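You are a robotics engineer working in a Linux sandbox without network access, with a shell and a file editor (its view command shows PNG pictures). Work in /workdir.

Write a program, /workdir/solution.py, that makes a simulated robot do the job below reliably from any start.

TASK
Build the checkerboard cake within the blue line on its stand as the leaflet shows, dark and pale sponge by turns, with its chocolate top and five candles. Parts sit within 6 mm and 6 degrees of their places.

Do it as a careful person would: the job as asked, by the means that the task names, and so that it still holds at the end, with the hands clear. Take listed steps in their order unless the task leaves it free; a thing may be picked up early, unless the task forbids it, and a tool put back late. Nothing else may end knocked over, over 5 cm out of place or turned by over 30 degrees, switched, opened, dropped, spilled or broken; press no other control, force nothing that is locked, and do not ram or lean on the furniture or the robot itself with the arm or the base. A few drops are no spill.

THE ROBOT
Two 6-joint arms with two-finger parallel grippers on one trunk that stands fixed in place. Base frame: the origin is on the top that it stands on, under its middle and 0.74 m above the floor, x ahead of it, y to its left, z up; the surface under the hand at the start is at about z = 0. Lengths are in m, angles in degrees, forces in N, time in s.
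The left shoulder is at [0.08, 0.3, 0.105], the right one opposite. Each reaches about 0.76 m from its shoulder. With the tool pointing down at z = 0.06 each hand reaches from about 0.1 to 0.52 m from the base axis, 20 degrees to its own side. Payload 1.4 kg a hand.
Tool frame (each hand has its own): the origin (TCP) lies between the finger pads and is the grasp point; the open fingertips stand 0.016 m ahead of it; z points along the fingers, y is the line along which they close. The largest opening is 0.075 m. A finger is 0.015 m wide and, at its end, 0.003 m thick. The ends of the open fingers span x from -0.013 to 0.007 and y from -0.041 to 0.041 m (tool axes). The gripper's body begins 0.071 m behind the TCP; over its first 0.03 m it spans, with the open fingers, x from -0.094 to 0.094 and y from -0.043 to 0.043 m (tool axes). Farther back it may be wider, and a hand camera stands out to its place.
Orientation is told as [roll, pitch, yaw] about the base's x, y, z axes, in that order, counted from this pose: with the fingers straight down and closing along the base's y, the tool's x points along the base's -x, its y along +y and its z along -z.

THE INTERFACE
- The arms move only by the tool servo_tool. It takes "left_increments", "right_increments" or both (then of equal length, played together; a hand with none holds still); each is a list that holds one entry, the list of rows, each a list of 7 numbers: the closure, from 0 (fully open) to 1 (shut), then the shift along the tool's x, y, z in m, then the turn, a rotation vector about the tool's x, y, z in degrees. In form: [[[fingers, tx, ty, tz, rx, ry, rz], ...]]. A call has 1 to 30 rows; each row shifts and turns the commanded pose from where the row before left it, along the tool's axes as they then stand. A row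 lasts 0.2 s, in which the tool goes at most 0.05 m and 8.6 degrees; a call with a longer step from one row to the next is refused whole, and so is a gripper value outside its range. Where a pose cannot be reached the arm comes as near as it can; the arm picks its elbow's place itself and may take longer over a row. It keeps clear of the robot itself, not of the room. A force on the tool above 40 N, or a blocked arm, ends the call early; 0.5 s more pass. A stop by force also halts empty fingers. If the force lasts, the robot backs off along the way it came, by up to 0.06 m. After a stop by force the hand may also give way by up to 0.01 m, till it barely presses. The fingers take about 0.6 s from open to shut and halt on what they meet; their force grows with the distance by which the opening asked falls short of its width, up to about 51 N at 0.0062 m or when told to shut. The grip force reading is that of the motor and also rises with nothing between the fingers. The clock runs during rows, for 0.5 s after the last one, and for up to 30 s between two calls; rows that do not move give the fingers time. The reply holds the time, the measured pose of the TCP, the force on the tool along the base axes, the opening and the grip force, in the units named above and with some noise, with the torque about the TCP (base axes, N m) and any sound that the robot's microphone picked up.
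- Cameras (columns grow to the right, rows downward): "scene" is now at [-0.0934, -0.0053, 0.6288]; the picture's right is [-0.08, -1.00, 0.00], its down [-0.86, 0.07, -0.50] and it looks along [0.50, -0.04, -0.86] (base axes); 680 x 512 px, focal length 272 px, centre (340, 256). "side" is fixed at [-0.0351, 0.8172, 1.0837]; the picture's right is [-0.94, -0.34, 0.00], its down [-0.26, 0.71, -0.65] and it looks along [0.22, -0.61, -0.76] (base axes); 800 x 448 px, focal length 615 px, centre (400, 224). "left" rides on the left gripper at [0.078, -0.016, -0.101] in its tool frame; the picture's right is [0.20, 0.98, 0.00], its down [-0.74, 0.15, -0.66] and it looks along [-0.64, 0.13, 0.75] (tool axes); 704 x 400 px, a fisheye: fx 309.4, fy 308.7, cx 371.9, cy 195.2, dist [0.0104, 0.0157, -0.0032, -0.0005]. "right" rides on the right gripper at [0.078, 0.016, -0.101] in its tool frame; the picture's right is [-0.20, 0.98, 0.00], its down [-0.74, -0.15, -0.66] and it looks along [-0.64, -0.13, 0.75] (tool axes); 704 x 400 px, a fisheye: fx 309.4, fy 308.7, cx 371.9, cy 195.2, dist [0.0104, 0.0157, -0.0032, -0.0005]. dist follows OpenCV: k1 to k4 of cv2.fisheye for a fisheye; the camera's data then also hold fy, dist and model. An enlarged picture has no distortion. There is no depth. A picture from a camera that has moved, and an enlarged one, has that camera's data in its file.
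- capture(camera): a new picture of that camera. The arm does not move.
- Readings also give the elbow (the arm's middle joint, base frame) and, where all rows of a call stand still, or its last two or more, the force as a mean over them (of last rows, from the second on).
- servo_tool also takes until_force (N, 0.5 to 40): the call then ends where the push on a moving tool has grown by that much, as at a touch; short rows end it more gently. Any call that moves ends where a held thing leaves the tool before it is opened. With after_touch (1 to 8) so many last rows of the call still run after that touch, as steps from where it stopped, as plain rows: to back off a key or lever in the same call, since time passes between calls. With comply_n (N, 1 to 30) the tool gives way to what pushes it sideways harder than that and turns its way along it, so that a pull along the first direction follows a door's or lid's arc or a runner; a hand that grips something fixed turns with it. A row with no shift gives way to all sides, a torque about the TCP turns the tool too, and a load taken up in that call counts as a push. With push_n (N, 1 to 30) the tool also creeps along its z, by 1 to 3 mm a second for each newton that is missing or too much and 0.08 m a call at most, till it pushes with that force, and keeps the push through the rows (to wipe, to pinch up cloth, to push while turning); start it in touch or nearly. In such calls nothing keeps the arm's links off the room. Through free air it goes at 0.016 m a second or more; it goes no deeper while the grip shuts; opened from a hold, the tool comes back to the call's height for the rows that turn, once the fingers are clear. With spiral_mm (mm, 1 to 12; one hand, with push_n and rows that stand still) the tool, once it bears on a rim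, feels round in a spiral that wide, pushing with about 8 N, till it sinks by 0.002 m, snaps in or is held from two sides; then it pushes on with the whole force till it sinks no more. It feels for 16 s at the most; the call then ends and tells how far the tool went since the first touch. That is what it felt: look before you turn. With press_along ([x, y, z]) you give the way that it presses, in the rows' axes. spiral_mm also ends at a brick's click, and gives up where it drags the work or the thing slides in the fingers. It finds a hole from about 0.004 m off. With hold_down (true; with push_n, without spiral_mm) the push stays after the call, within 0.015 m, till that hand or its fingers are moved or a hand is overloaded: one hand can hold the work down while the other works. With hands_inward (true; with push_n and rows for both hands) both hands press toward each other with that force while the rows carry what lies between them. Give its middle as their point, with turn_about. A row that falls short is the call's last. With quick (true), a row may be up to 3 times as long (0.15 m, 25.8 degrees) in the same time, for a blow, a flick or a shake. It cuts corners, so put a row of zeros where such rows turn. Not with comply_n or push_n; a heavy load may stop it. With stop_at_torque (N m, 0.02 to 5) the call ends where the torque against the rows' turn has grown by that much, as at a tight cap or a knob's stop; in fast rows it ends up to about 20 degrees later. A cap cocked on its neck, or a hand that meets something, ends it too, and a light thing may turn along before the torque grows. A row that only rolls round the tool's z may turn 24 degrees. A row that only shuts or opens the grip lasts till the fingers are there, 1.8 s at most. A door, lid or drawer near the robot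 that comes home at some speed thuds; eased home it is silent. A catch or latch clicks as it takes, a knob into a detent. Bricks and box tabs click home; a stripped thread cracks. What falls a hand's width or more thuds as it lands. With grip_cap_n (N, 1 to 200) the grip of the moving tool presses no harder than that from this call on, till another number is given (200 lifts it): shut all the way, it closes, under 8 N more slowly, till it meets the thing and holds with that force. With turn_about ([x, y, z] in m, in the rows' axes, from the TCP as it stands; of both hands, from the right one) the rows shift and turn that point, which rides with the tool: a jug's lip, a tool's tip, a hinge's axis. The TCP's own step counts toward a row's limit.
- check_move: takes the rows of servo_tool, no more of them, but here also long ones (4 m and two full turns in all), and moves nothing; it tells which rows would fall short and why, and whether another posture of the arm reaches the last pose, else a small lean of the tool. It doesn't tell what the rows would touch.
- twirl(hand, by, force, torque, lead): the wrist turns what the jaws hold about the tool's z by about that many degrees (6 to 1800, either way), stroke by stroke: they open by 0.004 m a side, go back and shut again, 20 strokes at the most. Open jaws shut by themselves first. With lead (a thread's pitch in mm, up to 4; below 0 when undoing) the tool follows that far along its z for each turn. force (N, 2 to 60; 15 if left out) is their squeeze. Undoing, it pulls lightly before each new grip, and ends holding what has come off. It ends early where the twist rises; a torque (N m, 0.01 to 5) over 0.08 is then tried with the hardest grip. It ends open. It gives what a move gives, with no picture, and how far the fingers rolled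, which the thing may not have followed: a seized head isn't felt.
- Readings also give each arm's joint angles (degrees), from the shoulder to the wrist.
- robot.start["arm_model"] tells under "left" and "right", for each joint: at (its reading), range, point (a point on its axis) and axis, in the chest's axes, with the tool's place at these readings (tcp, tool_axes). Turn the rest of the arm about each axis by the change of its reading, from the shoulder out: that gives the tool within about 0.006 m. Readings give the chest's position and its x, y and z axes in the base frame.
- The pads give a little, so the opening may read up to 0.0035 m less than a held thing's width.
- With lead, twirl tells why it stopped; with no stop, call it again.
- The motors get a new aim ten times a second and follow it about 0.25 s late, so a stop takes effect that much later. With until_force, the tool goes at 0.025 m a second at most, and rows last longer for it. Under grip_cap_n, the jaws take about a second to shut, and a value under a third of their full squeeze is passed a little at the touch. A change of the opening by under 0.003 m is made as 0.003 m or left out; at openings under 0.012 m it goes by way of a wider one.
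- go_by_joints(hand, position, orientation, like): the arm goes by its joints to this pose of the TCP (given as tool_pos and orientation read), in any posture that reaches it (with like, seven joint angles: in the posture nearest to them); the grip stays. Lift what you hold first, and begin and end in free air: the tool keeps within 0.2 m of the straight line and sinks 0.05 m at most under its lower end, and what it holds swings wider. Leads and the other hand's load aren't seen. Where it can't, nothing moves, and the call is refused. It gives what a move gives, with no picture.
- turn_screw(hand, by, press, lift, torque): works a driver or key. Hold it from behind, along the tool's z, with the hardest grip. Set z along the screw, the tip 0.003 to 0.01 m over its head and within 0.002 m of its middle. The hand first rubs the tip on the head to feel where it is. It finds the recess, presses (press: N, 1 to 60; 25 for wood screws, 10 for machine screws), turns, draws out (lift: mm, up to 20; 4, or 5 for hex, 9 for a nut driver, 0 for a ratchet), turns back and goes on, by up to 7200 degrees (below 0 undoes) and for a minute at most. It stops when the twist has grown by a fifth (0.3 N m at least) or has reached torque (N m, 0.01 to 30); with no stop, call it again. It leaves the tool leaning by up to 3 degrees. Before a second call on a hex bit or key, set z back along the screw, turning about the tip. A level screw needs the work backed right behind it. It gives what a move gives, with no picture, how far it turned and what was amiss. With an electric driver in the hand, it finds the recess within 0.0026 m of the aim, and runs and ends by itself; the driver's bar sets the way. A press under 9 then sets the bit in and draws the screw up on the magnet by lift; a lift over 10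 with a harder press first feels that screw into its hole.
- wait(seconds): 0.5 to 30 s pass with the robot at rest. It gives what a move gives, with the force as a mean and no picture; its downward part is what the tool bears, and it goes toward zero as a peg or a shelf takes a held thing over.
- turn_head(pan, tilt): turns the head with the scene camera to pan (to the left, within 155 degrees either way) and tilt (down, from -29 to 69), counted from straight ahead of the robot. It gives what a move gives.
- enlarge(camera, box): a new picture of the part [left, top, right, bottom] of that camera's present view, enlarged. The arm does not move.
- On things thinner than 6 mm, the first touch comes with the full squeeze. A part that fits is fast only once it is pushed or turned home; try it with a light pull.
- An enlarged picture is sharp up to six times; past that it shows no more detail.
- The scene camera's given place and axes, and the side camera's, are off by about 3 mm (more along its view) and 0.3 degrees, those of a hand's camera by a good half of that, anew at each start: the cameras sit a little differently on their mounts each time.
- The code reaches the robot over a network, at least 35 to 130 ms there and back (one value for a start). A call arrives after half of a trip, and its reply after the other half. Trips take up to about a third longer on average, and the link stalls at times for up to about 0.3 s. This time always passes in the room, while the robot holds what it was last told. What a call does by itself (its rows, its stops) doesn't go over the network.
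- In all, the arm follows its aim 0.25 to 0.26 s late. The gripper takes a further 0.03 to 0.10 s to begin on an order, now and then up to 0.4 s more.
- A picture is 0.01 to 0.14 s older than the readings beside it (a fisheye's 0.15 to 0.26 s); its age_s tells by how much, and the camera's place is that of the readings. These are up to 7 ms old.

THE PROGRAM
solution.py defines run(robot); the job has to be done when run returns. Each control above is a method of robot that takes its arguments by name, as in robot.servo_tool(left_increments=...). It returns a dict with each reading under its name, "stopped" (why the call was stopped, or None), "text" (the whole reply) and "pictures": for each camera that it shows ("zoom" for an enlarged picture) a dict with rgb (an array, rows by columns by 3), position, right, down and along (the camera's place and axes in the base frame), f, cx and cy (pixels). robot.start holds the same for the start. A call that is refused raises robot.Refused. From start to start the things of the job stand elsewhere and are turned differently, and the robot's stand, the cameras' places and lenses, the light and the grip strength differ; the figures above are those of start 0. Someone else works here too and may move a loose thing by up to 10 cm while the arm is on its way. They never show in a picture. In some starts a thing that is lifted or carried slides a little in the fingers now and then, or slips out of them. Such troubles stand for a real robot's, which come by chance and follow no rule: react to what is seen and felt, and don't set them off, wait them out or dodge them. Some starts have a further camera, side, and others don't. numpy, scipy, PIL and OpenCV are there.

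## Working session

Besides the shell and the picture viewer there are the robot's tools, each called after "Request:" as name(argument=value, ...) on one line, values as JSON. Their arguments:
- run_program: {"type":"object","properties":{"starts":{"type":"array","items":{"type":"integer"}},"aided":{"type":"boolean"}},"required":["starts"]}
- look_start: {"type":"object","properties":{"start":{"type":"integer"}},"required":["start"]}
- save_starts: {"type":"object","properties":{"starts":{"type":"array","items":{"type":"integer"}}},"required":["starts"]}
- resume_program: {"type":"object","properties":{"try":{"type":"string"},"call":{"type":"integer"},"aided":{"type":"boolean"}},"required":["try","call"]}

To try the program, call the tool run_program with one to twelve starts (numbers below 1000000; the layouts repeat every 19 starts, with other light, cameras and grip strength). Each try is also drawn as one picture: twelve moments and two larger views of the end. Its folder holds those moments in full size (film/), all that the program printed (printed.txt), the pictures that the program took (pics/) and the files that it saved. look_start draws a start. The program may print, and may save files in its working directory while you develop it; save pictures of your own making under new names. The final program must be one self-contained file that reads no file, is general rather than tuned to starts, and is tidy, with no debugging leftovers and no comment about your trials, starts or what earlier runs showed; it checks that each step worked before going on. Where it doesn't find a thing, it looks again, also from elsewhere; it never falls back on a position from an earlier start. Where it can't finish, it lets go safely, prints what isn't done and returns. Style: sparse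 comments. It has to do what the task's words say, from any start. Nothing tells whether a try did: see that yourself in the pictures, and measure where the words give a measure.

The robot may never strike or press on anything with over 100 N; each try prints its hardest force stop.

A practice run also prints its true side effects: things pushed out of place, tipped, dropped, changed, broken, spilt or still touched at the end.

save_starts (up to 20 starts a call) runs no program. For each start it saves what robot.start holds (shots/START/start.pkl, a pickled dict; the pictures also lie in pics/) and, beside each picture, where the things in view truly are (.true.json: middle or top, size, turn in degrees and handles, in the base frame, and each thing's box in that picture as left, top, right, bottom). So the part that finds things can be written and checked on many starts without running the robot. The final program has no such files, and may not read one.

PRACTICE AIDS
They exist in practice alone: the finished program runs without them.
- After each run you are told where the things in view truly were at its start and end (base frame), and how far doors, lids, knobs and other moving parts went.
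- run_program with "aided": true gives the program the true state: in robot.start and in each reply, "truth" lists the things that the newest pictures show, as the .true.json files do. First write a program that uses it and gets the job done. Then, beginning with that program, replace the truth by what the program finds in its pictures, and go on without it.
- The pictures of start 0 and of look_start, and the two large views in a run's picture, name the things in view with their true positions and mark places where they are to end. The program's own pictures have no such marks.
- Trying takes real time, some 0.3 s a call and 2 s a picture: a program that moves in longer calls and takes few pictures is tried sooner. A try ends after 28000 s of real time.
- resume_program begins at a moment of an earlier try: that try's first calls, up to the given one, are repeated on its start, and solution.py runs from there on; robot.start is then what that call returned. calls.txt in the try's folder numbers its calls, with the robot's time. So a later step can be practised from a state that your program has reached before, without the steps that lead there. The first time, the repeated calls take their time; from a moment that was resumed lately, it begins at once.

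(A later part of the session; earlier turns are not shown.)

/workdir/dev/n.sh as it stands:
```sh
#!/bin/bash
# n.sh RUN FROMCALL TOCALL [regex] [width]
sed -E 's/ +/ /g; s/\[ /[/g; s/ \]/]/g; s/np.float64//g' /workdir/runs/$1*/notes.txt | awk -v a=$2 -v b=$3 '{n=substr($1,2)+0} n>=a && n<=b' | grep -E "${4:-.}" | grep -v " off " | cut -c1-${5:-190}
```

Request:
run_program(starts=[103,112,113,114,115,116,117,118,119,120,121,122], aided=true)

```text
start 103: the program ran to its end; ended at 1019 s after 601 calls; force stops 0; side effects: none; picture: runs/045_start103/film.png
truly, at the start (base frame, m): cake stand middle [0.415, -0.191, 0.034], turned -90.0 degrees; chocolate sponge round middle [0.31, -0.351, 0.027], turned -90.0 degrees; small vanilla sponge ring middle [0.19, -0.579, 0.023], turned -89.0 degrees; large chocolate sponge ring middle [0.452, 0.169, 0.027], turned -90.0 degrees; vanilla sponge round middle [0.389, -0.38, 0.027], turned -60.0 degrees; small chocolate sponge ring middle [0.166, -0.431, 0.02], turned 11.0 degrees; large vanilla sponge ring middle [0.288, 0.169, 0.027], turned -90.0 degrees; chocolate sponge round middle [0.467, -0.329, 0.027], turned -167.0 degrees; small vanilla sponge ring middle [0.29, 0.009, 0.027], turned -90.0 degrees; large chocolate sponge ring middle [0.45, 0.004, 0.027], turned -90.0 degrees; chocolate cake top middle [0.439, -0.521, 0.026], turned -90.0 degrees; birthday candle middle [0.242, -0.111, 0.054], turned -90.0 degrees; birthday candle middle [0.242, -0.156, 0.054], turned -90.0 degrees; birthday candle middle [0.242, -0.201, 0.054], turned -90.0 degrees; birthday candle middle [0.242, -0.246, 0.054], turned -90.0 degrees; birthday candle middle [0.242, -0.291, 0.054], turned -90.0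 degrees
truly, at the end (base frame, m): cake stand middle [0.415, -0.191, 0.034], turned -90.0 degrees; chocolate sponge round middle [0.415, -0.193, 0.067], turned -43.0 degrees; small vanilla sponge ring middle [0.414, -0.191, 0.119], turned 7.0 degrees; large chocolate sponge ring middle [0.414, -0.191, 0.119], turned -140.0 degrees; vanilla sponge round middle [0.416, -0.192, 0.093], turned -11.0 degrees; small chocolate sponge ring middle [0.415, -0.191, 0.093], turned 117.0 degrees; large vanilla sponge ring middle [0.414, -0.191, 0.093], turned -119.0 degrees; chocolate sponge round middle [0.413, -0.192, 0.119], turned -154.0 degrees; small vanilla sponge ring middle [0.416, -0.193, 0.067], turned -124.0 degrees; large chocolate sponge ring middle [0.416, -0.192, 0.067], turned -117.0 degrees; chocolate cake top middle [0.415, -0.194, 0.144], turned -18.0 degrees; birthday candle middle [0.469, -0.193, 0.172], turned -106.0 degrees; birthday candle middle [0.432, -0.143, 0.172], turned -96.0 degrees; birthday candle middle [0.432, -0.245, 0.172], turned -71.0 degrees; birthday candle middle [0.372, -0.226, 0.172], turned -48.0 degrees; birthday candle middle [0.371, -0.162, 0.172], turned -37.0 degrees
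4 the dark small ring is not where it was
9 the dark top has not stayed in its place
finished [1.5, 2.4, 2.4, 0.5, 1.9, 2.0, 1.1, 0.7, 0.7, 2.9]

start 112: the program ran to its end; ended at 975 s after 565 calls; force stops 0; side effects: none; picture: runs/045_start112/film.png
truly, at the start (base frame, m): cake stand middle [0.417, -0.27, 0.034], turned -90.0 degrees; chocolate sponge round middle [0.312, -0.43, 0.027], turned -90.0 degrees; small vanilla sponge ring middle [0.146, -0.483, 0.013], turned -25.0 degrees; large chocolate sponge ring middle [0.454, 0.09, 0.027], turned -90.0 degrees; vanilla sponge round middle [0.394, -0.413, 0.027], turned -113.0 degrees; small chocolate sponge ring middle [0.173, -0.635, 0.021], turned -131.0 degrees; large vanilla sponge ring middle [0.29, 0.09, 0.027], turned -90.0 degrees; chocolate sponge round middle [0.482, -0.43, 0.027], turned -90.0 degrees; small vanilla sponge ring middle [0.292, -0.07, 0.027], turned -90.0 degrees; large chocolate sponge ring middle [0.452, -0.075, 0.027], turned -90.0 degrees; chocolate cake top middle [0.442, -0.6, 0.026], turned -90.0 degrees; birthday candle middle [0.244, -0.19, 0.054], turned -90.0 degrees; birthday candle middle [0.244, -0.235, 0.054], turned -90.0 degrees; birthday candle middle [0.244, -0.28, 0.054], turned -90.0 degrees; birthday candle middle [0.244, -0.325, 0.054], turned -90.0 degrees; birthday candle middle [0.244, -0.37, 0.054], turned -90.0 degrees
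truly, at the end (base frame, m): cake stand middle [0.417, -0.27, 0.034], turned -90.0 degrees; chocolate sponge round middle [0.42, -0.271, 0.119], turned -42.0 degrees; small vanilla sponge ring middle [0.419, -0.271, 0.119], turned 57.0 degrees; large chocolate sponge ring middle [0.417, -0.271, 0.119], turned -126.0 degrees; vanilla sponge round middle [0.422, -0.272, 0.093], turned -41.0 degrees; small chocolate sponge ring middle [0.421, -0.272, 0.093], turned -46.0 degrees; large vanilla sponge ring middle [0.42, -0.272, 0.093], turned -140.0 degrees; chocolate sponge round middle [0.419, -0.272, 0.067], turned -42.0 degrees; small vanilla sponge ring middle [0.418, -0.271, 0.067], turned -125.0 degrees; large chocolate sponge ring middle [0.418, -0.271, 0.067], turned -107.0 degrees; chocolate cake top middle [0.417, -0.27, 0.144], turned -18.0 degrees; birthday candle middle [0.47, -0.27, 0.172], turned -84.0 degrees; birthday candle middle [0.373, -0.302, 0.172], turned -60.0 degrees; birthday candle middle [0.373, -0.239, 0.172], turned -37.0 degrees; birthday candle middle [0.434, -0.321, 0.172], turned -35.0 degrees; birthday candle middle [0.433, -0.219, 0.172], turned -13.0 degrees
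finished [0.8, 1.2, 1.1, 2.6, 5.9, 6.0, 1.1, 2.7, 2.6, 1.0]

start 113: the program ran to its end; ended at 1305 s after 714 calls; force stops 0; side effects: none; picture: runs/045_start113/film.png
truly, at the start (base frame, m): cake stand middle [0.412, -0.051, 0.034], turned -89.0 degrees; chocolate sponge round middle [0.309, -0.212, 0.027], turned -89.0 degrees; small vanilla sponge ring middle [0.276, -0.438, 0.027], turned -89.0 degrees; large chocolate sponge ring middle [0.445, 0.309, 0.027], turned -89.0 degrees; vanilla sponge round middle [0.407, -0.225, 0.027], turned -133.0 degrees; small chocolate sponge ring middle [0.275, -0.318, 0.027], turned -89.0 degrees; large vanilla sponge ring middle [0.281, 0.307, 0.027], turned -89.0 degrees; chocolate sponge round middle [0.497, -0.228, 0.027], turned 89.0 degrees; small vanilla sponge ring middle [0.285, 0.147, 0.027], turned -89.0 degrees; large chocolate sponge ring middle [0.445, 0.144, 0.027], turned -89.0 degrees; chocolate cake top middle [0.44, -0.381, 0.026], turned -89.0 degrees; birthday candle middle [0.238, 0.027, 0.054], turned -89.0 degrees; birthday candle middle [0.239, -0.018, 0.054], turned -89.0 degrees; birthday candle middle [0.239, -0.063, 0.054], turned -89.0 degrees; birthday candle middle [0.24, -0.108, 0.054], turned -89.0 degrees; birthday candle middle [0.24, -0.153, 0.054], turned -89.0 degrees
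truly, at the end (base frame, m): cake stand middle [0.412, -0.051, 0.034], turned -89.0 degrees; chocolate sponge round middle [0.413, -0.053, 0.119], turned -66.0 degrees; small vanilla sponge ring middle [0.413, -0.053, 0.067], turned -20.0 degrees; large chocolate sponge ring middle [0.411, -0.053, 0.119], turned -137.0 degrees; vanilla sponge round middle [0.417, -0.05, 0.093], turned -88.0 degrees; small chocolate sponge ring middle [0.417, -0.05, 0.093], turned -31.0 degrees; large vanilla sponge ring middle [0.415, -0.051, 0.093], turned -124.0 degrees; chocolate sponge round middle [0.414, -0.054, 0.067], turned 126.0 degrees; small vanilla sponge ring middle [0.412, -0.052, 0.119], turned -113.0 degrees; large chocolate sponge ring middle [0.413, -0.053, 0.067], turned -129.0 degrees; chocolate cake top middle [0.412, -0.052, 0.144], turned -19.0 degrees; birthday candle middle [0.429, 0.0, 0.172], turned -74.0 degrees; birthday candle middle [0.466, -0.052, 0.172], turned -105.0 degrees; birthday candle middle [0.368, -0.083, 0.172], turned -97.0 degrees; birthday candle middle [0.428, -0.103, 0.172], turned -96.0 degrees; birthday candle middle [0.368, -0.019, 0.172], turned -73.0 degrees
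5 the right hand cannot reach its goal
finished [1.6, 2.6, 2.6, 1.8, 5.3, 5.3, 2.2, 1.6, 1.6, 0.8]

start 114: the program ran to its end; ended at 1041 s after 590 calls; force stops 0; side effects: none; picture: runs/045_start114/film.png
truly, at the start (base frame, m): cake stand middle [0.417, -0.07, 0.034], turned -90.0 degrees; chocolate sponge round middle [0.312, -0.23, 0.027], turned -90.0 degrees; small vanilla sponge ring middle [0.241, -0.476, 0.027], turned 3.0 degrees; large chocolate sponge ring middle [0.454, 0.29, 0.027], turned -90.0 degrees; vanilla sponge round middle [0.397, -0.253, 0.027], turned 139.0 degrees; small chocolate sponge ring middle [0.22, -0.331, 0.027], turned 63.0 degrees; large vanilla sponge ring middle [0.29, 0.29, 0.027], turned -90.0 degrees; chocolate sponge round middle [0.479, -0.214, 0.027], turned 159.0 degrees; small vanilla sponge ring middle [0.292, 0.13, 0.027], turned -90.0 degrees; large chocolate sponge ring middle [0.452, 0.125, 0.027], turned -90.0 degrees; chocolate cake top middle [0.442, -0.4, 0.026], turned -90.0 degrees; birthday candle middle [0.244, 0.01, 0.054], turned -90.0 degrees; birthday candle middle [0.244, -0.035, 0.054], turned -90.0 degrees; birthday candle middle [0.244, -0.08, 0.054], turned -90.0 degrees; birthday candle middle [0.244, -0.125, 0.054], turned -90.0 degrees; birthday candle middle [0.244, -0.17, 0.054], turned -90.0 degrees
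truly, at the end (base frame, m): cake stand middle [0.417, -0.07, 0.034], turned -90.0 degrees; chocolate sponge round middle [0.417, -0.072, 0.119], turned -54.0 degrees; small vanilla sponge ring middle [0.419, -0.069, 0.067], turned 90.0 degrees; large chocolate sponge ring middle [0.418, -0.069, 0.067], turned -126.0 degrees; vanilla sponge round middle [0.418, -0.068, 0.093], turned 176.0 degrees; small chocolate sponge ring middle [0.418, -0.069, 0.093], turned 148.0 degrees; large vanilla sponge ring middle [0.417, -0.069, 0.093], turned -150.0 degrees; chocolate sponge round middle [0.418, -0.069, 0.067], turned -166.0 degrees; small vanilla sponge ring middle [0.417, -0.071, 0.119], turned -111.0 degrees; large chocolate sponge ring middle [0.417, -0.072, 0.119], turned -102.0 degrees; chocolate cake top middle [0.417, -0.07, 0.144], turned -18.0 degrees; birthday candle middle [0.471, -0.071, 0.172], turned -105.0 degrees; birthday candle middle [0.434, -0.019, 0.172], turned -105.0 degrees; birthday candle middle [0.374, -0.102, 0.172], turned -98.0 degrees; birthday candle middle [0.434, -0.122, 0.172], turned -95.0 degrees; birthday candle middle [0.373, -0.039, 0.172], turned -73.0 degrees
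5 the pale round has not stayed in its place
finished [1.2, 2.6, 2.6, 1.1, 2.9, 3.0, 2.0, 1.4, 1.4, 0.4]

start 115: the program ran to its end; ended at 1106 s after 620 calls; force stops 0; side effects: none; picture: runs/045_start115/film.png
truly, at the start (base frame, m): cake stand middle [0.417, -0.07, 0.034], turned -90.0 degrees; chocolate sponge round middle [0.312, -0.23, 0.027], turned -90.0 degrees; small vanilla sponge ring middle [0.224, -0.469, 0.027], turned -146.0 degrees; large chocolate sponge ring middle [0.454, 0.29, 0.027], turned -90.0 degrees; vanilla sponge round middle [0.386, -0.212, 0.027], turned -46.0 degrees; small chocolate sponge ring middle [0.169, -0.298, 0.02], turned 84.0 degrees; large vanilla sponge ring middle [0.29, 0.29, 0.027], turned -90.0 degrees; chocolate sponge round middle [0.464, -0.284, 0.027], turned 1.0 degrees; small vanilla sponge ring middle [0.292, 0.13, 0.027], turned -90.0 degrees; large chocolate sponge ring middle [0.452, 0.125, 0.027], turned -90.0 degrees; chocolate cake top middle [0.442, -0.4, 0.026], turned -90.0 degrees; birthday candle middle [0.244, 0.01, 0.054], turned -90.0 degrees; birthday candle middle [0.244, -0.035, 0.054], turned -90.0 degrees; birthday candle middle [0.244, -0.08, 0.054], turned -90.0 degrees; birthday candle middle [0.244, -0.125, 0.054], turned -90.0 degrees; birthday candle middle [0.244, -0.17, 0.054], turned -90.0 degrees
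truly, at the end (base frame, m): cake stand middle [0.417, -0.07, 0.034], turned -90.0 degrees; chocolate sponge round middle [0.419, -0.069, 0.119], turned -66.0 degrees; small vanilla sponge ring middle [0.418, -0.071, 0.067], turned -63.0 degrees; large chocolate sponge ring middle [0.417, -0.07, 0.067], turned -125.0 degrees; vanilla sponge round middle [0.419, -0.07, 0.093], turned -34.0 degrees; small chocolate sponge ring middle [0.418, -0.07, 0.093], turned 152.0 degrees; large vanilla sponge ring middle [0.418, -0.07, 0.093], turned -112.0 degrees; chocolate sponge round middle [0.419, -0.071, 0.067], turned 48.0 degrees; small vanilla sponge ring middle [0.419, -0.07, 0.119], turned -114.0 degrees; large chocolate sponge ring middle [0.418, -0.07, 0.119], turned -102.0 degrees; chocolate cake top middle [0.42, -0.069, 0.144], turned -19.0 degrees; birthday candle middle [0.473, -0.07, 0.172], turned -117.0 degrees; birthday candle middle [0.436, -0.018, 0.172], turned -104.0 degrees; birthday candle middle [0.436, -0.121, 0.172], turned -95.0 degrees; birthday candle middle [0.376, -0.038, 0.172], turned -95.0 degrees; birthday candle middle [0.375, -0.1, 0.172], turned -73.0 degrees
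3 the pale large ring is not where it was
finished [0.4, 0.9, 0.9, 0.6, 2.6, 2.6, 0.6, 2.0, 1.9, 1.9]

start 116: the program ran to its end; ended at 1080 s after 616 calls; force stops 0; side effects: none; picture: runs/045_start116/film.png
truly, at the start (base frame, m): cake stand middle [0.416, -0.23, 0.034], turned -90.0 degrees; chocolate sponge round middle [0.31, -0.389, 0.027], turned -90.0 degrees; small vanilla sponge ring middle [0.214, -0.625, 0.027], turned -96.0 degrees; large chocolate sponge ring middle [0.454, 0.13, 0.027], turned -90.0 degrees; vanilla sponge round middle [0.395, -0.389, 0.027], turned -90.0 degrees; small chocolate sponge ring middle [0.221, -0.487, 0.027], turned -84.0 degrees; large vanilla sponge ring middle [0.29, 0.131, 0.027], turned -90.0 degrees; chocolate sponge round middle [0.48, -0.39, 0.027], turned -90.0 degrees; small vanilla sponge ring middle [0.291, -0.029, 0.027], turned -90.0 degrees; large chocolate sponge ring middle [0.451, -0.035, 0.027], turned -90.0 degrees; chocolate cake top middle [0.44, -0.56, 0.026], turned -90.0 degrees; birthday candle middle [0.243, -0.149, 0.054], turned -90.0 degrees; birthday candle middle [0.243, -0.194, 0.054], turned -90.0 degrees; birthday candle middle [0.243, -0.239, 0.054], turned -90.0 degrees; birthday candle middle [0.243, -0.284, 0.054], turned -90.0 degrees; birthday candle middle [0.243, -0.329, 0.054], turned -90.0 degrees
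truly, at the end (base frame, m): cake stand middle [0.416, -0.23, 0.034], turned -90.0 degrees; chocolate sponge round middle [0.416, -0.229, 0.119], turned -42.0 degrees; small vanilla sponge ring middle [0.416, -0.23, 0.119], turned -10.0 degrees; large chocolate sponge ring middle [0.415, -0.229, 0.119], turned -114.0 degrees; vanilla sponge round middle [0.419, -0.231, 0.093], turned -43.0 degrees; small chocolate sponge ring middle [0.418, -0.231, 0.093], turned -22.0 degrees; large vanilla sponge ring middle [0.416, -0.231, 0.093], turned -140.0 degrees; chocolate sponge round middle [0.417, -0.231, 0.067], turned -43.0 degrees; small vanilla sponge ring middle [0.417, -0.23, 0.067], turned -127.0 degrees; large chocolate sponge ring middle [0.417, -0.231, 0.067], turned -117.0 degrees; chocolate cake top middle [0.415, -0.23, 0.144], turned -18.0 degrees; birthday candle middle [0.469, -0.229, 0.172], turned -96.0 degrees; birthday candle middle [0.431, -0.178, 0.172], turned -73.0 degrees; birthday candle middle [0.371, -0.198, 0.172], turned -61.0 degrees; birthday candle middle [0.372, -0.261, 0.172], turned -44.0 degrees; birthday candle middle [0.433, -0.28, 0.172], turned -36.0 degrees
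9 the dark top has not stayed in its place
finished [1.5, 0.8, 0.7, 1.3, 3.8, 3.8, 1.0, 0.7, 0.6, 1.1]

start 117: the program ran to its end; ended at 1064 s after 646 calls; force stops 0; side effects: none; picture: runs/045_start117/film.png
truly, at the start (base frame, m): cake stand middle [0.416, -0.058, 0.034], turned -90.0 degrees; chocolate sponge round middle [0.311, -0.218, 0.027], turned -90.0 degrees; small vanilla sponge ring middle [0.223, -0.454, 0.027], turned -40.0 degrees; large chocolate sponge ring middle [0.453, 0.302, 0.027], turned -90.0 degrees; vanilla sponge round middle [0.373, -0.254, 0.027], turned 6.0 degrees; small chocolate sponge ring middle [0.276, -0.323, 0.027], turned -90.0 degrees; large vanilla sponge ring middle [0.289, 0.302, 0.027], turned -90.0 degrees; chocolate sponge round middle [0.484, -0.262, 0.027], turned -132.0 degrees; small vanilla sponge ring middle [0.291, 0.142, 0.027], turned -90.0 degrees; large chocolate sponge ring middle [0.451, 0.137, 0.027], turned -90.0 degrees; chocolate cake top middle [0.441, -0.388, 0.026], turned -90.0 degrees; birthday candle middle [0.243, 0.022, 0.054], turned -90.0 degrees; birthday candle middle [0.243, -0.023, 0.054], turned -90.0 degrees; birthday candle middle [0.243, -0.068, 0.054], turned -90.0 degrees; birthday candle middle [0.243, -0.113, 0.054], turned -90.0 degrees; birthday candle middle [0.243, -0.158, 0.054], turned -90.0 degrees
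truly, at the end (base frame, m): cake stand middle [0.416, -0.058, 0.034], turned -90.0 degrees; chocolate sponge round middle [0.418, -0.058, 0.067], turned -69.0 degrees; small vanilla sponge ring middle [0.417, -0.058, 0.067], turned 44.0 degrees; large chocolate sponge ring middle [0.416, -0.059, 0.119], turned -127.0 degrees; vanilla sponge round middle [0.416, -0.056, 0.093], turned 51.0 degrees; small chocolate sponge ring middle [0.417, -0.056, 0.093], turned -43.0 degrees; large vanilla sponge ring middle [0.417, -0.058, 0.093], turned -113.0 degrees; chocolate sponge round middle [0.418, -0.059, 0.119], turned -100.0 degrees; small vanilla sponge ring middle [0.417, -0.059, 0.119], turned -114.0 degrees; large chocolate sponge ring middle [0.417, -0.058, 0.067], turned -140.0 degrees; chocolate cake top middle [0.415, -0.058, 0.144], turned -18.0 degrees; birthday candle middle [0.469, -0.058, 0.172], turned -116.0 degrees; birthday candle middle [0.432, -0.006, 0.172], turned -62.0 degrees; birthday candle middle [0.372, -0.026, 0.172], turned -83.0 degrees; birthday candle middle [0.431, -0.109, 0.172], turned -93.0 degrees; birthday candle middle [0.371, -0.09, 0.172], turned -83.0 degrees
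4 the dark small ring is not where it was
5 the right hand cannot reach its goal
9 the right arm was stopped: stopped in row 13 (right hand): the held thing left the tool; the command
finished [1.3, 0.7, 0.6, 0.8, 3.4, 3.4, 1.3, 2.5, 2.5, 1.4]

start 118: the program ran to its end; ended at 993 s after 583 calls; force stops 0; side effects: none; picture: runs/045_start118/film.png
truly, at the start (base frame, m): cake stand middle [0.417, -0.07, 0.034], turned -90.0 degrees; chocolate sponge round middle [0.312, -0.23, 0.027], turned -90.0 degrees; small vanilla sponge ring middle [0.237, -0.458, 0.027], turned 94.0 degrees; large chocolate sponge ring middle [0.454, 0.29, 0.027], turned -90.0 degrees; vanilla sponge round middle [0.409, -0.287, 0.027], turned 93.0 degrees; small chocolate sponge ring middle [0.203, -0.331, 0.025], turned 67.0 degrees; large vanilla sponge ring middle [0.29, 0.29, 0.027], turned -90.0 degrees; chocolate sponge round middle [0.489, -0.249, 0.027], turned 76.0 degrees; small vanilla sponge ring middle [0.292, 0.13, 0.027], turned -90.0 degrees; large chocolate sponge ring middle [0.452, 0.125, 0.027], turned -90.0 degrees; chocolate cake top middle [0.442, -0.4, 0.026], turned -90.0 degrees; birthday candle middle [0.244, 0.01, 0.054], turned -90.0 degrees; birthday candle middle [0.244, -0.035, 0.054], turned -90.0 degrees; birthday candle middle [0.244, -0.08, 0.054], turned -90.0 degrees; birthday candle middle [0.244, -0.125, 0.054], turned -90.0 degrees; birthday candle middle [0.244, -0.17, 0.054], turned -90.0 degrees
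truly, at the end (base frame, m): cake stand middle [0.417, -0.07, 0.034], turned -90.0 degrees; chocolate sponge round middle [0.417, -0.071, 0.067], turned -51.0 degrees; small vanilla sponge ring middle [0.417, -0.07, 0.067], turned 166.0 degrees; large chocolate sponge ring middle [0.416, -0.072, 0.067], turned -137.0 degrees; vanilla sponge round middle [0.417, -0.071, 0.093], turned 141.0 degrees; small chocolate sponge ring middle [0.418, -0.07, 0.093], turned 140.0 degrees; large vanilla sponge ring middle [0.418, -0.07, 0.093], turned -151.0 degrees; chocolate sponge round middle [0.417, -0.07, 0.119], turned 111.0 degrees; small vanilla sponge ring middle [0.417, -0.071, 0.119], turned -114.0 degrees; large chocolate sponge ring middle [0.416, -0.071, 0.119], turned -102.0 degrees; chocolate cake top middle [0.417, -0.07, 0.144], turned -19.0 degrees; birthday candle middle [0.434, -0.019, 0.172], turned -59.0 degrees; birthday candle middle [0.471, -0.071, 0.172], turned -101.0 degrees; birthday candle middle [0.374, -0.038, 0.172], turned -85.0 degrees; birthday candle middle [0.433, -0.122, 0.172], turned -107.0 degrees; birthday candle middle [0.373, -0.102, 0.172], turned -72.0 degrees
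finished [1.9, 0.5, 0.6, 0.4, 1.3, 1.3, 1.5, 2.3, 2.4, 0.3]

start 119: the program ran to its end; ended at 897 s after 547 calls; force stops 0; side effects: none; picture: runs/045_start119/film.png
truly, at the start (base frame, m): cake stand middle [0.417, -0.27, 0.034], turned -90.0 degrees; chocolate sponge round middle [0.312, -0.43, 0.027], turned -90.0 degrees; small vanilla sponge ring middle [0.254, -0.676, 0.027], turned -161.0 degrees; large chocolate sponge ring middle [0.454, 0.09, 0.027], turned -90.0 degrees; vanilla sponge round middle [0.397, -0.43, 0.027], turned -90.0 degrees; small chocolate sponge ring middle [0.164, -0.53, 0.013], turned 160.0 degrees; large vanilla sponge ring middle [0.29, 0.09, 0.027], turned -90.0 degrees; chocolate sponge round middle [0.482, -0.43, 0.027], turned -90.0 degrees; small vanilla sponge ring middle [0.292, -0.07, 0.027], turned -90.0 degrees; large chocolate sponge ring middle [0.452, -0.075, 0.027], turned -90.0 degrees; chocolate cake top middle [0.442, -0.6, 0.026], turned -90.0 degrees; birthday candle middle [0.244, -0.19, 0.054], turned -90.0 degrees; birthday candle middle [0.244, -0.235, 0.054], turned -90.0 degrees; birthday candle middle [0.244, -0.28, 0.054], turned -90.0 degrees; birthday candle middle [0.244, -0.325, 0.054], turned -90.0 degrees; birthday candle middle [0.244, -0.37, 0.054], turned -90.0 degrees
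truly, at the end (base frame, m): cake stand middle [0.417, -0.27, 0.034], turned -90.0 degrees; chocolate sponge round middle [0.418, -0.27, 0.067], turned -42.0 degrees; small vanilla sponge ring middle [0.418, -0.27, 0.067], turned -102.0 degrees; large chocolate sponge ring middle [0.418, -0.27, 0.119], turned -114.0 degrees; vanilla sponge round middle [0.418, -0.271, 0.093], turned -42.0 degrees; small chocolate sponge ring middle [0.419, -0.271, 0.093], turned -140.0 degrees; large vanilla sponge ring middle [0.418, -0.271, 0.093], turned -141.0 degrees; chocolate sponge round middle [0.418, -0.269, 0.119], turned -54.0 degrees; small vanilla sponge ring middle [0.418, -0.27, 0.119], turned -136.0 degrees; large chocolate sponge ring middle [0.418, -0.27, 0.067], turned -117.0 degrees; chocolate cake top middle [0.418, -0.269, 0.144], turned -18.0 degrees; birthday candle middle [0.472, -0.269, 0.172], turned -73.0 degrees; birthday candle middle [0.375, -0.237, 0.172], turned -61.0 degrees; birthday candle middle [0.374, -0.301, 0.172], turned -47.0 degrees; birthday candle middle [0.435, -0.32, 0.172], turned -41.0 degrees; birthday candle middle [0.434, -0.218, 0.172], turned -10.0 degrees
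finished [0.5, 0.5, 0.6, 1.6, 2.1, 2.1, 0.6, 0.5, 0.5, 1.3]

start 120: the program ran to its end; ended at 1068 s after 638 calls; force stops 0; side effects: none; picture: runs/045_start120/film.png
truly, at the start (base frame, m): cake stand middle [0.417, -0.27, 0.034], turned -90.0 degrees; chocolate sponge round middle [0.312, -0.43, 0.027], turned -90.0 degrees; small vanilla sponge ring middle [0.231, -0.669, 0.027], turned 16.0 degrees; large chocolate sponge ring middle [0.454, 0.09, 0.027], turned -90.0 degrees; vanilla sponge round middle [0.406, -0.485, 0.027], turned -8.0 degrees; small chocolate sponge ring middle [0.145, -0.498, 0.013], turned 104.0 degrees; large vanilla sponge ring middle [0.29, 0.09, 0.027], turned -90.0 degrees; chocolate sponge round middle [0.486, -0.462, 0.027], turned 136.0 degrees; small vanilla sponge ring middle [0.292, -0.07, 0.027], turned -90.0 degrees; large chocolate sponge ring middle [0.452, -0.075, 0.027], turned -90.0 degrees; chocolate cake top middle [0.442, -0.6, 0.026], turned -90.0 degrees; birthday candle middle [0.244, -0.19, 0.054], turned -90.0 degrees; birthday candle middle [0.244, -0.235, 0.054], turned -90.0 degrees; birthday candle middle [0.244, -0.28, 0.054], turned -90.0 degrees; birthday candle middle [0.244, -0.325, 0.054], turned -90.0 degrees; birthday candle middle [0.244, -0.37, 0.054], turned -90.0 degrees
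truly, at the end (base frame, m): cake stand middle [0.417, -0.27, 0.034], turned -90.0 degrees; chocolate sponge round middle [0.418, -0.27, 0.067], turned -41.0 degrees; small vanilla sponge ring middle [0.418, -0.27, 0.119], turned 89.0 degrees; large chocolate sponge ring middle [0.418, -0.27, 0.119], turned -115.0 degrees; vanilla sponge round middle [0.416, -0.269, 0.093], turned 38.0 degrees; small chocolate sponge ring middle [0.416, -0.269, 0.093], turned -173.0 degrees; large vanilla sponge ring middle [0.415, -0.269, 0.093], turned -151.0 degrees; chocolate sponge round middle [0.418, -0.27, 0.119], turned 180.0 degrees; small vanilla sponge ring middle [0.417, -0.271, 0.067], turned -138.0 degrees; large chocolate sponge ring middle [0.416, -0.271, 0.067], turned -116.0 degrees; chocolate cake top middle [0.417, -0.27, 0.144], turned -17.0 degrees; birthday candle middle [0.472, -0.269, 0.172], turned -74.0 degrees; birthday candle middle [0.433, -0.218, 0.172], turned -62.0 degrees; birthday candle middle [0.374, -0.239, 0.172], turned -51.0 degrees; birthday candle middle [0.374, -0.302, 0.172], turned -40.0 degrees; birthday candle middle [0.435, -0.321, 0.172], turned -39.0 degrees
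2 the right arm was stopped: stopped in row 6 (right hand): the held thing left the tool; the commande
9 the dark top has not stayed in its place
finished [1.8, 1.3, 1.3, 2.6, 1.0, 1.0, 0.9, 1.3, 1.2, 0.5]

start 121: the program ran to its end; ended at 740 s after 404 calls; force stops 0; side effects: none; picture: runs/045_start121/film.png
truly, at the start (base frame, m): cake stand middle [0.417, -0.12, 0.034], turned -90.0 degrees; chocolate sponge round middle [0.312, -0.28, 0.027], turned -90.0 degrees; small vanilla sponge ring middle [0.19, -0.498, 0.023], turned 175.0 degrees; large chocolate sponge ring middle [0.454, 0.24, 0.027], turned -90.0 degrees; vanilla sponge round middle [0.39, -0.287, 0.027], turned 170.0 degrees; small chocolate sponge ring middle [0.19, -0.362, 0.022], turned 140.0 degrees; large vanilla sponge ring middle [0.29, 0.24, 0.027], turned -90.0 degrees; chocolate sponge round middle [0.477, -0.306, 0.027], turned 2.0 degrees; small vanilla sponge ring middle [0.292, 0.08, 0.027], turned -90.0 degrees; large chocolate sponge ring middle [0.452, 0.075, 0.027], turned -90.0 degrees; chocolate cake top middle [0.442, -0.45, 0.026], turned -90.0 degrees; birthday candle middle [0.244, -0.04, 0.054], turned -90.0 degrees; birthday candle middle [0.244, -0.085, 0.054], turned -90.0 degrees; birthday candle middle [0.244, -0.13, 0.054], turned -90.0 degrees; birthday candle middle [0.244, -0.175, 0.054], turned -90.0 degrees; birthday candle middle [0.244, -0.22, 0.054], turned -90.0 degrees
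truly, at the end (base frame, m): cake stand middle [0.417, -0.12, 0.034], turned -90.0 degrees; chocolate sponge round middle [0.419, -0.119, 0.067], turned -43.0 degrees; small vanilla sponge ring middle [0.19, -0.498, 0.023], turned 175.0 degrees; large chocolate sponge ring middle [0.418, -0.126, 0.119], turned -154.0 degrees; vanilla sponge round middle [0.417, -0.12, 0.093], turned -155.0 degrees; small chocolate sponge ring middle [0.417, -0.119, 0.093], turned -134.0 degrees; large vanilla sponge ring middle [0.416, -0.12, 0.093], turned -125.0 degrees; chocolate sponge round middle [0.477, -0.306, 0.027], turned 2.0 degrees; small vanilla sponge ring middle [0.418, -0.12, 0.067], turned -124.0 degrees; large chocolate sponge ring middle [0.417, -0.12, 0.067], turned -102.0 degrees; chocolate cake top middle [0.442, -0.45, 0.026], turned -90.0 degrees; birthday candle middle [0.244, -0.04, 0.054], turned -90.0 degrees; birthday candle middle [0.244, -0.085, 0.054], turned -90.0 degrees; birthday candle middle [0.244, -0.13, 0.054], turned -90.0 degrees; birthday candle middle [0.244, -0.175, 0.054], turned -90.0 degrees; birthday candle middle [0.244, -0.22, 0.054], turned -90.0 degrees
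6 the dark large ring has not stayed in its place
6 the dark large ring has not stayed in its place
6 the dark large ring has not stayed in its place
gave up

start 122: the program ran to its end; ended at 1031 s after 575 calls; force stops 0; side effects: none; picture: runs/045_start122/film.png
truly, at the start (base frame, m): cake stand middle [0.415, -0.191, 0.034], turned -90.0 degrees; chocolate sponge round middle [0.31, -0.351, 0.027], turned -90.0 degrees; small vanilla sponge ring middle [0.19, -0.579, 0.023], turned -89.0 degrees; large chocolate sponge ring middle [0.452, 0.169, 0.027], turned -90.0 degrees; vanilla sponge round middle [0.389, -0.38, 0.027], turned -60.0 degrees; small chocolate sponge ring middle [0.166, -0.431, 0.02], turned 11.0 degrees; large vanilla sponge ring middle [0.288, 0.169, 0.027], turned -90.0 degrees; chocolate sponge round middle [0.467, -0.329, 0.027], turned -167.0 degrees; small vanilla sponge ring middle [0.29, 0.009, 0.027], turned -90.0 degrees; large chocolate sponge ring middle [0.45, 0.004, 0.027], turned -90.0 degrees; chocolate cake top middle [0.439, -0.521, 0.026], turned -90.0 degrees; birthday candle middle [0.242, -0.111, 0.054], turned -90.0 degrees; birthday candle middle [0.242, -0.156, 0.054], turned -90.0 degrees; birthday candle middle [0.242, -0.201, 0.054], turned -90.0 degrees; birthday candle middle [0.242, -0.246, 0.054], turned -90.0 degrees; birthday candle middle [0.242, -0.291, 0.054], turned -90.0 degrees
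truly, at the end (base frame, m): cake stand middle [0.415, -0.191, 0.034], turned -90.0 degrees; chocolate sponge round middle [0.414, -0.191, 0.067], turned -43.0 degrees; small vanilla sponge ring middle [0.414, -0.19, 0.119], turned 7.0 degrees; large chocolate sponge ring middle [0.414, -0.19, 0.119], turned -149.0 degrees; vanilla sponge round middle [0.417, -0.192, 0.093], turned -12.0 degrees; small chocolate sponge ring middle [0.416, -0.192, 0.093], turned 119.0 degrees; large vanilla sponge ring middle [0.415, -0.191, 0.093], turned -141.0 degrees; chocolate sponge round middle [0.413, -0.19, 0.119], turned -154.0 degrees; small vanilla sponge ring middle [0.415, -0.191, 0.067], turned -126.0 degrees; large chocolate sponge ring middle [0.415, -0.192, 0.067], turned -105.0 degrees; chocolate cake top middle [0.415, -0.193, 0.144], turned -18.0 degrees; birthday candle middle [0.469, -0.194, 0.172], turned -108.0 degrees; birthday candle middle [0.431, -0.142, 0.172], turned -96.0 degrees; birthday candle middle [0.431, -0.245, 0.172], turned -73.0 degrees; birthday candle middle [0.371, -0.225, 0.172], turned -49.0 degrees; birthday candle middle [0.372, -0.161, 0.172], turned -29.0 degrees
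9 the dark top has not stayed in its place
finished [0.9, 0.7, 0.7, 2.1, 4.5, 4.5, 0.4, 1.1, 1.1, 2.7]
```

```bash
cd /workdir; dev/n.sh 045_start121 225 410 "PLAN|error|down|cross|seat|TROUBLE|gripped|slid |stray|held|layer" 165 | cut -c1-165
```

```text
c227 p89 gripped 41.2 2.9
c229 p90 held 0.99 103.27 [0.2 -0.1 -0.2] [1.4 0.9] [0.5 0.2 0.4] 41.2 0.89 | true [390. -287. 53.] t0 miss [-0.5 -1.9 0.9]
c229 p90 slid 0.81 -0.15
c231 p91 held 0.91 90.32 [0.3 0.1 -0.] [1.7 1.] [0.3 0.2 0.3] 41.2 0.89 | true [416. -123. 137.] t1 miss [-3. -3.6 1.1]
c231 p91 error [-2.6 -4.9 13.1] 1.32 | true rel [-1. -4. 44.] t1
c236 p92 held 0.84 67.3 [0.1 0.1 -0.1] [0.6 0.3] [0.3 0.2 0.3] 41.2 0.89 | true [418. -119. 123.] t1 miss [-2.6 -2.1 1.8]
c238 p93 cross 0.86 55.89 gap [-0.8 1. -1. -0.] step [0.7 0.7 -1.8] parallax 27.26 0.9
c238 p93 error [0.6 0.5 -2.1] 0.16 | true rel [1. 0. 30.] t1
c240 p94 held 0.55 20.79 [-0.1 -0.1 0.] [0.6 -0.1] [0.5 0.3 0.5] 41.2 0.89 | true [417. -120. 111.] t1 miss [-2.2 -2.6 1.5]
c240 p94 down [0.8 -0.5 -0.9] 0.5 17.35 | true rel [0. 0. 18.] t1
c244 p95 seat 0.9 51.94 [0. -0. -0.6] 1.06 [100. 100. 100.] | true [417. -120. 93.] t0 miss [-2. -2.8 -0.5]
c244 p95 [832s cpu 29] PLAN dark large ring left 4.12 lean 12.0 [0.3 0.1 0.]
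c257 p101 [883s cpu 38] PLAN dark large ring left 3.13 lean 12.0 [0.3 0.1 0.]
c267 p105 gripped 20.7 4.5
c269 p106 held 0.99 124.38 [-2.6 1.6 0.5] [2. -1.] [0.3 0.2 0.4] 19.8 0.82 | true [456. 242. 49.] t1 miss [1.3 -3.9 -0.2]
c269 p106 slid -0.43 -1.81
c271 p107 held 1.0 126.0 [0.3 -0. -0.2] [0.2 -0.5] [0.3 0.2 0.4] 19.8 0.81 | true [307. 97. 52.] t0 miss [-1.8 -4.6 2.3]
c274 p107 [941s cpu 40] PLAN dark large ring right 0.15 lean 16.0 None
c287 p111 gripped 20.3 5.0
c289 p112 held 0.96 123.0 [-1.6 -1.4 0.4] [1.1 1.5] [0.3 0.3 0.3] 20.2 0.84 | true [314. 84. 50.] t1 miss [-5.5 10. 4.]
c289 p112 slid -0.5 -0.79
c291 p113 held 0.94 104.21 [-1.3 -0.6 1.1] [0.9 0.7] [0.3 0.3 0.4] 19.2 0.82 | true [418. -136. 139.] t0 miss [-1.5 10.7 -0.5]
c291 p113 error [0.4 -2.2 12.2] 0.73 | true rel [1. -16. 20.] t0
c295 p114 held 0.8 68.3 [1.7 0.4 -0.8] [1.1 1.] [0.5 0.6 0.9] 19.2 0.82 | true [417. -136. 125.] t1 miss [-2.7 13.2 0.1]
c297 p115 cross 0.86 102.83 gap [-0.1 -0.1 -0.1 -0.] step [-0.1 -0.1 -0.] parallax 34.12 0.79
c297 p115 error [-2.3 -1.1 -1.6] 1.12 | true rel [0. -16. 6.] t1
c300 p116 held 0.84 73.01 [-0.3 -0. 0.1] [0.4 0.9] [0.4 0.6 0.7] 19.2 0.82 | true [418. -135. 125.] t1 miss [-1.7 12.8 0.7]
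c300 p116 error [-0.4 -0.1 -1.2] 0.64 | true rel [1. -15. 6.] t1
c302 p117 held 0.87 70.61 [0.2 0.4 -0.1] [0.9 0.5] [0.5 0.6 0.9] 19.2 0.82 | true [420. -136. 120.] t1 miss [-2.2 14.6 0.8]
c302 p117 down [1.3 -0.4 1.8] 0.7 -1.0 | true rel [3. -16. 1.] t1
c306 p118 seat 0.9 97.47 [3.7 -5.8 -1.4] 0.66 [97.6] | true [419. -127. 119.] t0 miss [-0.6 -1.4 -1.4]
c306 p118 TROUBLE the dark large ring has not stayed in its place
c309 p119 layer 0.8 44.73 [0.5 -0.1 -0.]
c309 p119 layer 0.36 53.9 [0.4 0.1 0.]
c311 p120 seat 0.59 83.4 [2. -5.6 -0.5] 1.13 [100.] | true [419. -127. 119.] t0 miss [-2.6 -2.6 -0.5]
c311 p120 stray? 0.83 70.0 [11.3 -8.6 -10.] 0.35 | true [419. -127. 119.] t0 miss [6.4 -5.7 -10.]
c321 p124 [1070s cpu 48] PLAN dark large ring right 0.1 lean 16.0 None
c331 p128 gripped 19.0 7.2
c333 p129 held 0.95 110.18 [-2.2 -1.9 1.] [1.4 1.8] [0.4 0.2 0.4] 18.9 0.82 | true [424. -140. 147.] t1 miss [-2.5 11.9 -0.5]
c333 p129 slid -0.61 -0.4
c335 p130 held 0.93 104.96 [-0.3 -0.2 0.3] [0.5 0.6] [0.4 0.2 0.4] 18.9 0.82 | true [416. -139. 139.] t1 miss [-2.2 12.1 -0.6]
c335 p130 error [-2. -5.6 12.3] 0.34 | true rel [-1. -19. 20.] t1
c340 p131 held 0.87 82.06 [1.7 -0.3 0.6] [2.9 1.1] [0.5 0.2 0.4] 18.9 0.82 | true [417. -133. 124.] t2 miss [-1.4 10.5 0.5]
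c342 p132 cross 0.89 102.81 gap [-0.3 -0.1 -0.3 -0.] step [-0.4 -0.1 -0.2] parallax 34.21 0.8
c342 p132 error [-2.1 -0.4 -2.5] 2.68 | true rel [0. -14. 5.] t2
c347 p133 held 0.77 75.04 [3.1 0.2 0.4] [3.8 1.5] [0.6 0.2 0.5] 18.9 0.83 | true [416. -134. 127.] t3 miss [-1.2 11.6 0.2]
c347 p133 error [-3.1 -0.3 0.3] 3.72 | true rel [-1. -14. 8.] t3
c349 p134 held 0.97 101.55 [0.8 0.2 -0.6] [0.7 0.4] [0.5 0.2 0.4] 18.9 0.82 | true [417. -135. 126.] t1 miss [-1. 12.3 0.7]
c349 p134 error [-2.1 -0.5 -0.6] 0.5 | true rel [0. -15. 7.] t1
c351 p135 held 0.91 96.89 [-0.2 0.3 0.2] [0.1 0.5] [0.6 0.2 0.4] 19.0 0.82 | true [419. -135. 128.] t1 miss [-1. 12.9 0.]
c351 p135 error [0.3 -0.2 1.4] 0.33 | true rel [2. -15. 9.] t1
c353 p136 held 0.95 75.97 [0.1 0.1 0.1] [0.7 0.5] [0.6 0.2 0.4] 19.0 0.82 | true [419. -135. 119.] t0 miss [-0.7 13.7 0.4]
c353 p136 down [0.4 -0.2 0.6] 0.55 -1.0 | true rel [2. -15. -0.] t0
c357 p137 seat 0.88 96.43 [2. -6.2 -1.4] 0.8 [96.9] | true [417. -127. 119.] t0 miss [-0.1 -2.3 -1.2]
c357 p137 TROUBLE the dark large ring has not stayed in its place
c360 p138 layer 0.81 45.15 [0.4 -0.1 -0.]
c360 p138 layer 0.34 52.0 [0.4 0. 0.]
c362 p139 seat 0.53 72.03 [0.6 -6.2 -0.5] 0.98 [100.] | true [417. -127. 119.] t0 miss [-2.2 -3.2 -0.5]
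c362 p139 stray? 0.85 63.59 [9.7 -9.1 -9.9] 0.46 | true [417. -127. 119.] t0 miss [6.6 -6.2 -9.9]
c372 p143 [1289s cpu 56] PLAN dark large ring right 0.1 lean 16.0 None
c383 p147 gripped 19.2 5.9
c385 p148 held 0.92 107.45 [-2.4 -0.6 1.] [1.2 1.9] [0.4 0.2 0.4] 19.0 0.83 | true [422. -138. 147.] t0 miss [-2. 9.4 -0.4]
c385 p148 slid -0.8 -0.57
c387 p149 held 0.9 101.08 [-0.1 -0.1 0.4] [0.6 0.9] [0.4 0.2 0.4] 18.9 0.84 | true [416. -137. 138.] t1 miss [-1.8 10.9 -0.2]
c387 p149 error [-1.4 -4.5 11.3] 0.81 | true rel [-1. -17. 19.] t1
c392 p150 held 0.83 78.2 [1.6 0.2 0.8] [1.6 1.7] [0.5 0.2 0.5] 19.1 0.85 | true [415. -134. 126.] t2 miss [-1.2 12. 0.3]
c394 p151 cross 0.76 90.85 gap [-0.9 -0.6 -0.7 -0.] step [-1.2 -0.6 -0.4] parallax 34.48 0.79
c394 p151 error [-4. -0.4 -0.8] 2.02 | true rel [-3. -15. 7.] t2
c396 p152 held 0.87 85.76 [0.9 -0.4 -0.8] [1.8 -0.7] [0.5 0.3 0.4] 19.0 0.84 | true [417. -134. 126.] t2 miss [-0.8 11.3 0.3]
c396 p152 error [-2.2 -0.6 -1.] 1.67 | true rel [0. -14. 7.] t2
c398 p153 held 0.96 97.41 [0.1 0.1 0.5] [0.7 0.2] [0.5 0.2 0.4] 19.0 0.83 | true [420. -134. 127.] t1 miss [-1.6 11.9 -0.2]
c398 p153 error [0.7 -0.8 -0.6] 0.45 | true rel [3. -14. 8.] t1
c400 p154 held 0.81 63.89 [0.6 0.3 -0.4] [1.1 0.9] [0.6 0.3 0.5] 19.2 0.84 | true [419. -133. 120.] t1 miss [-1.1 13. 0.6]
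c400 p154 down [-0.3 1. 1.1] 1.09 -1.0 | true rel [2. -13. 1.] t1
c404 p155 seat 0.86 92.52 [2.9 -4.3 -1.1] 0.93 [97.7] | true [418. -126. 119.] t0 miss [-0.3 -1.1 -1.3]
c404 p155 TROUBLE the dark large ring has not stayed in its place
```

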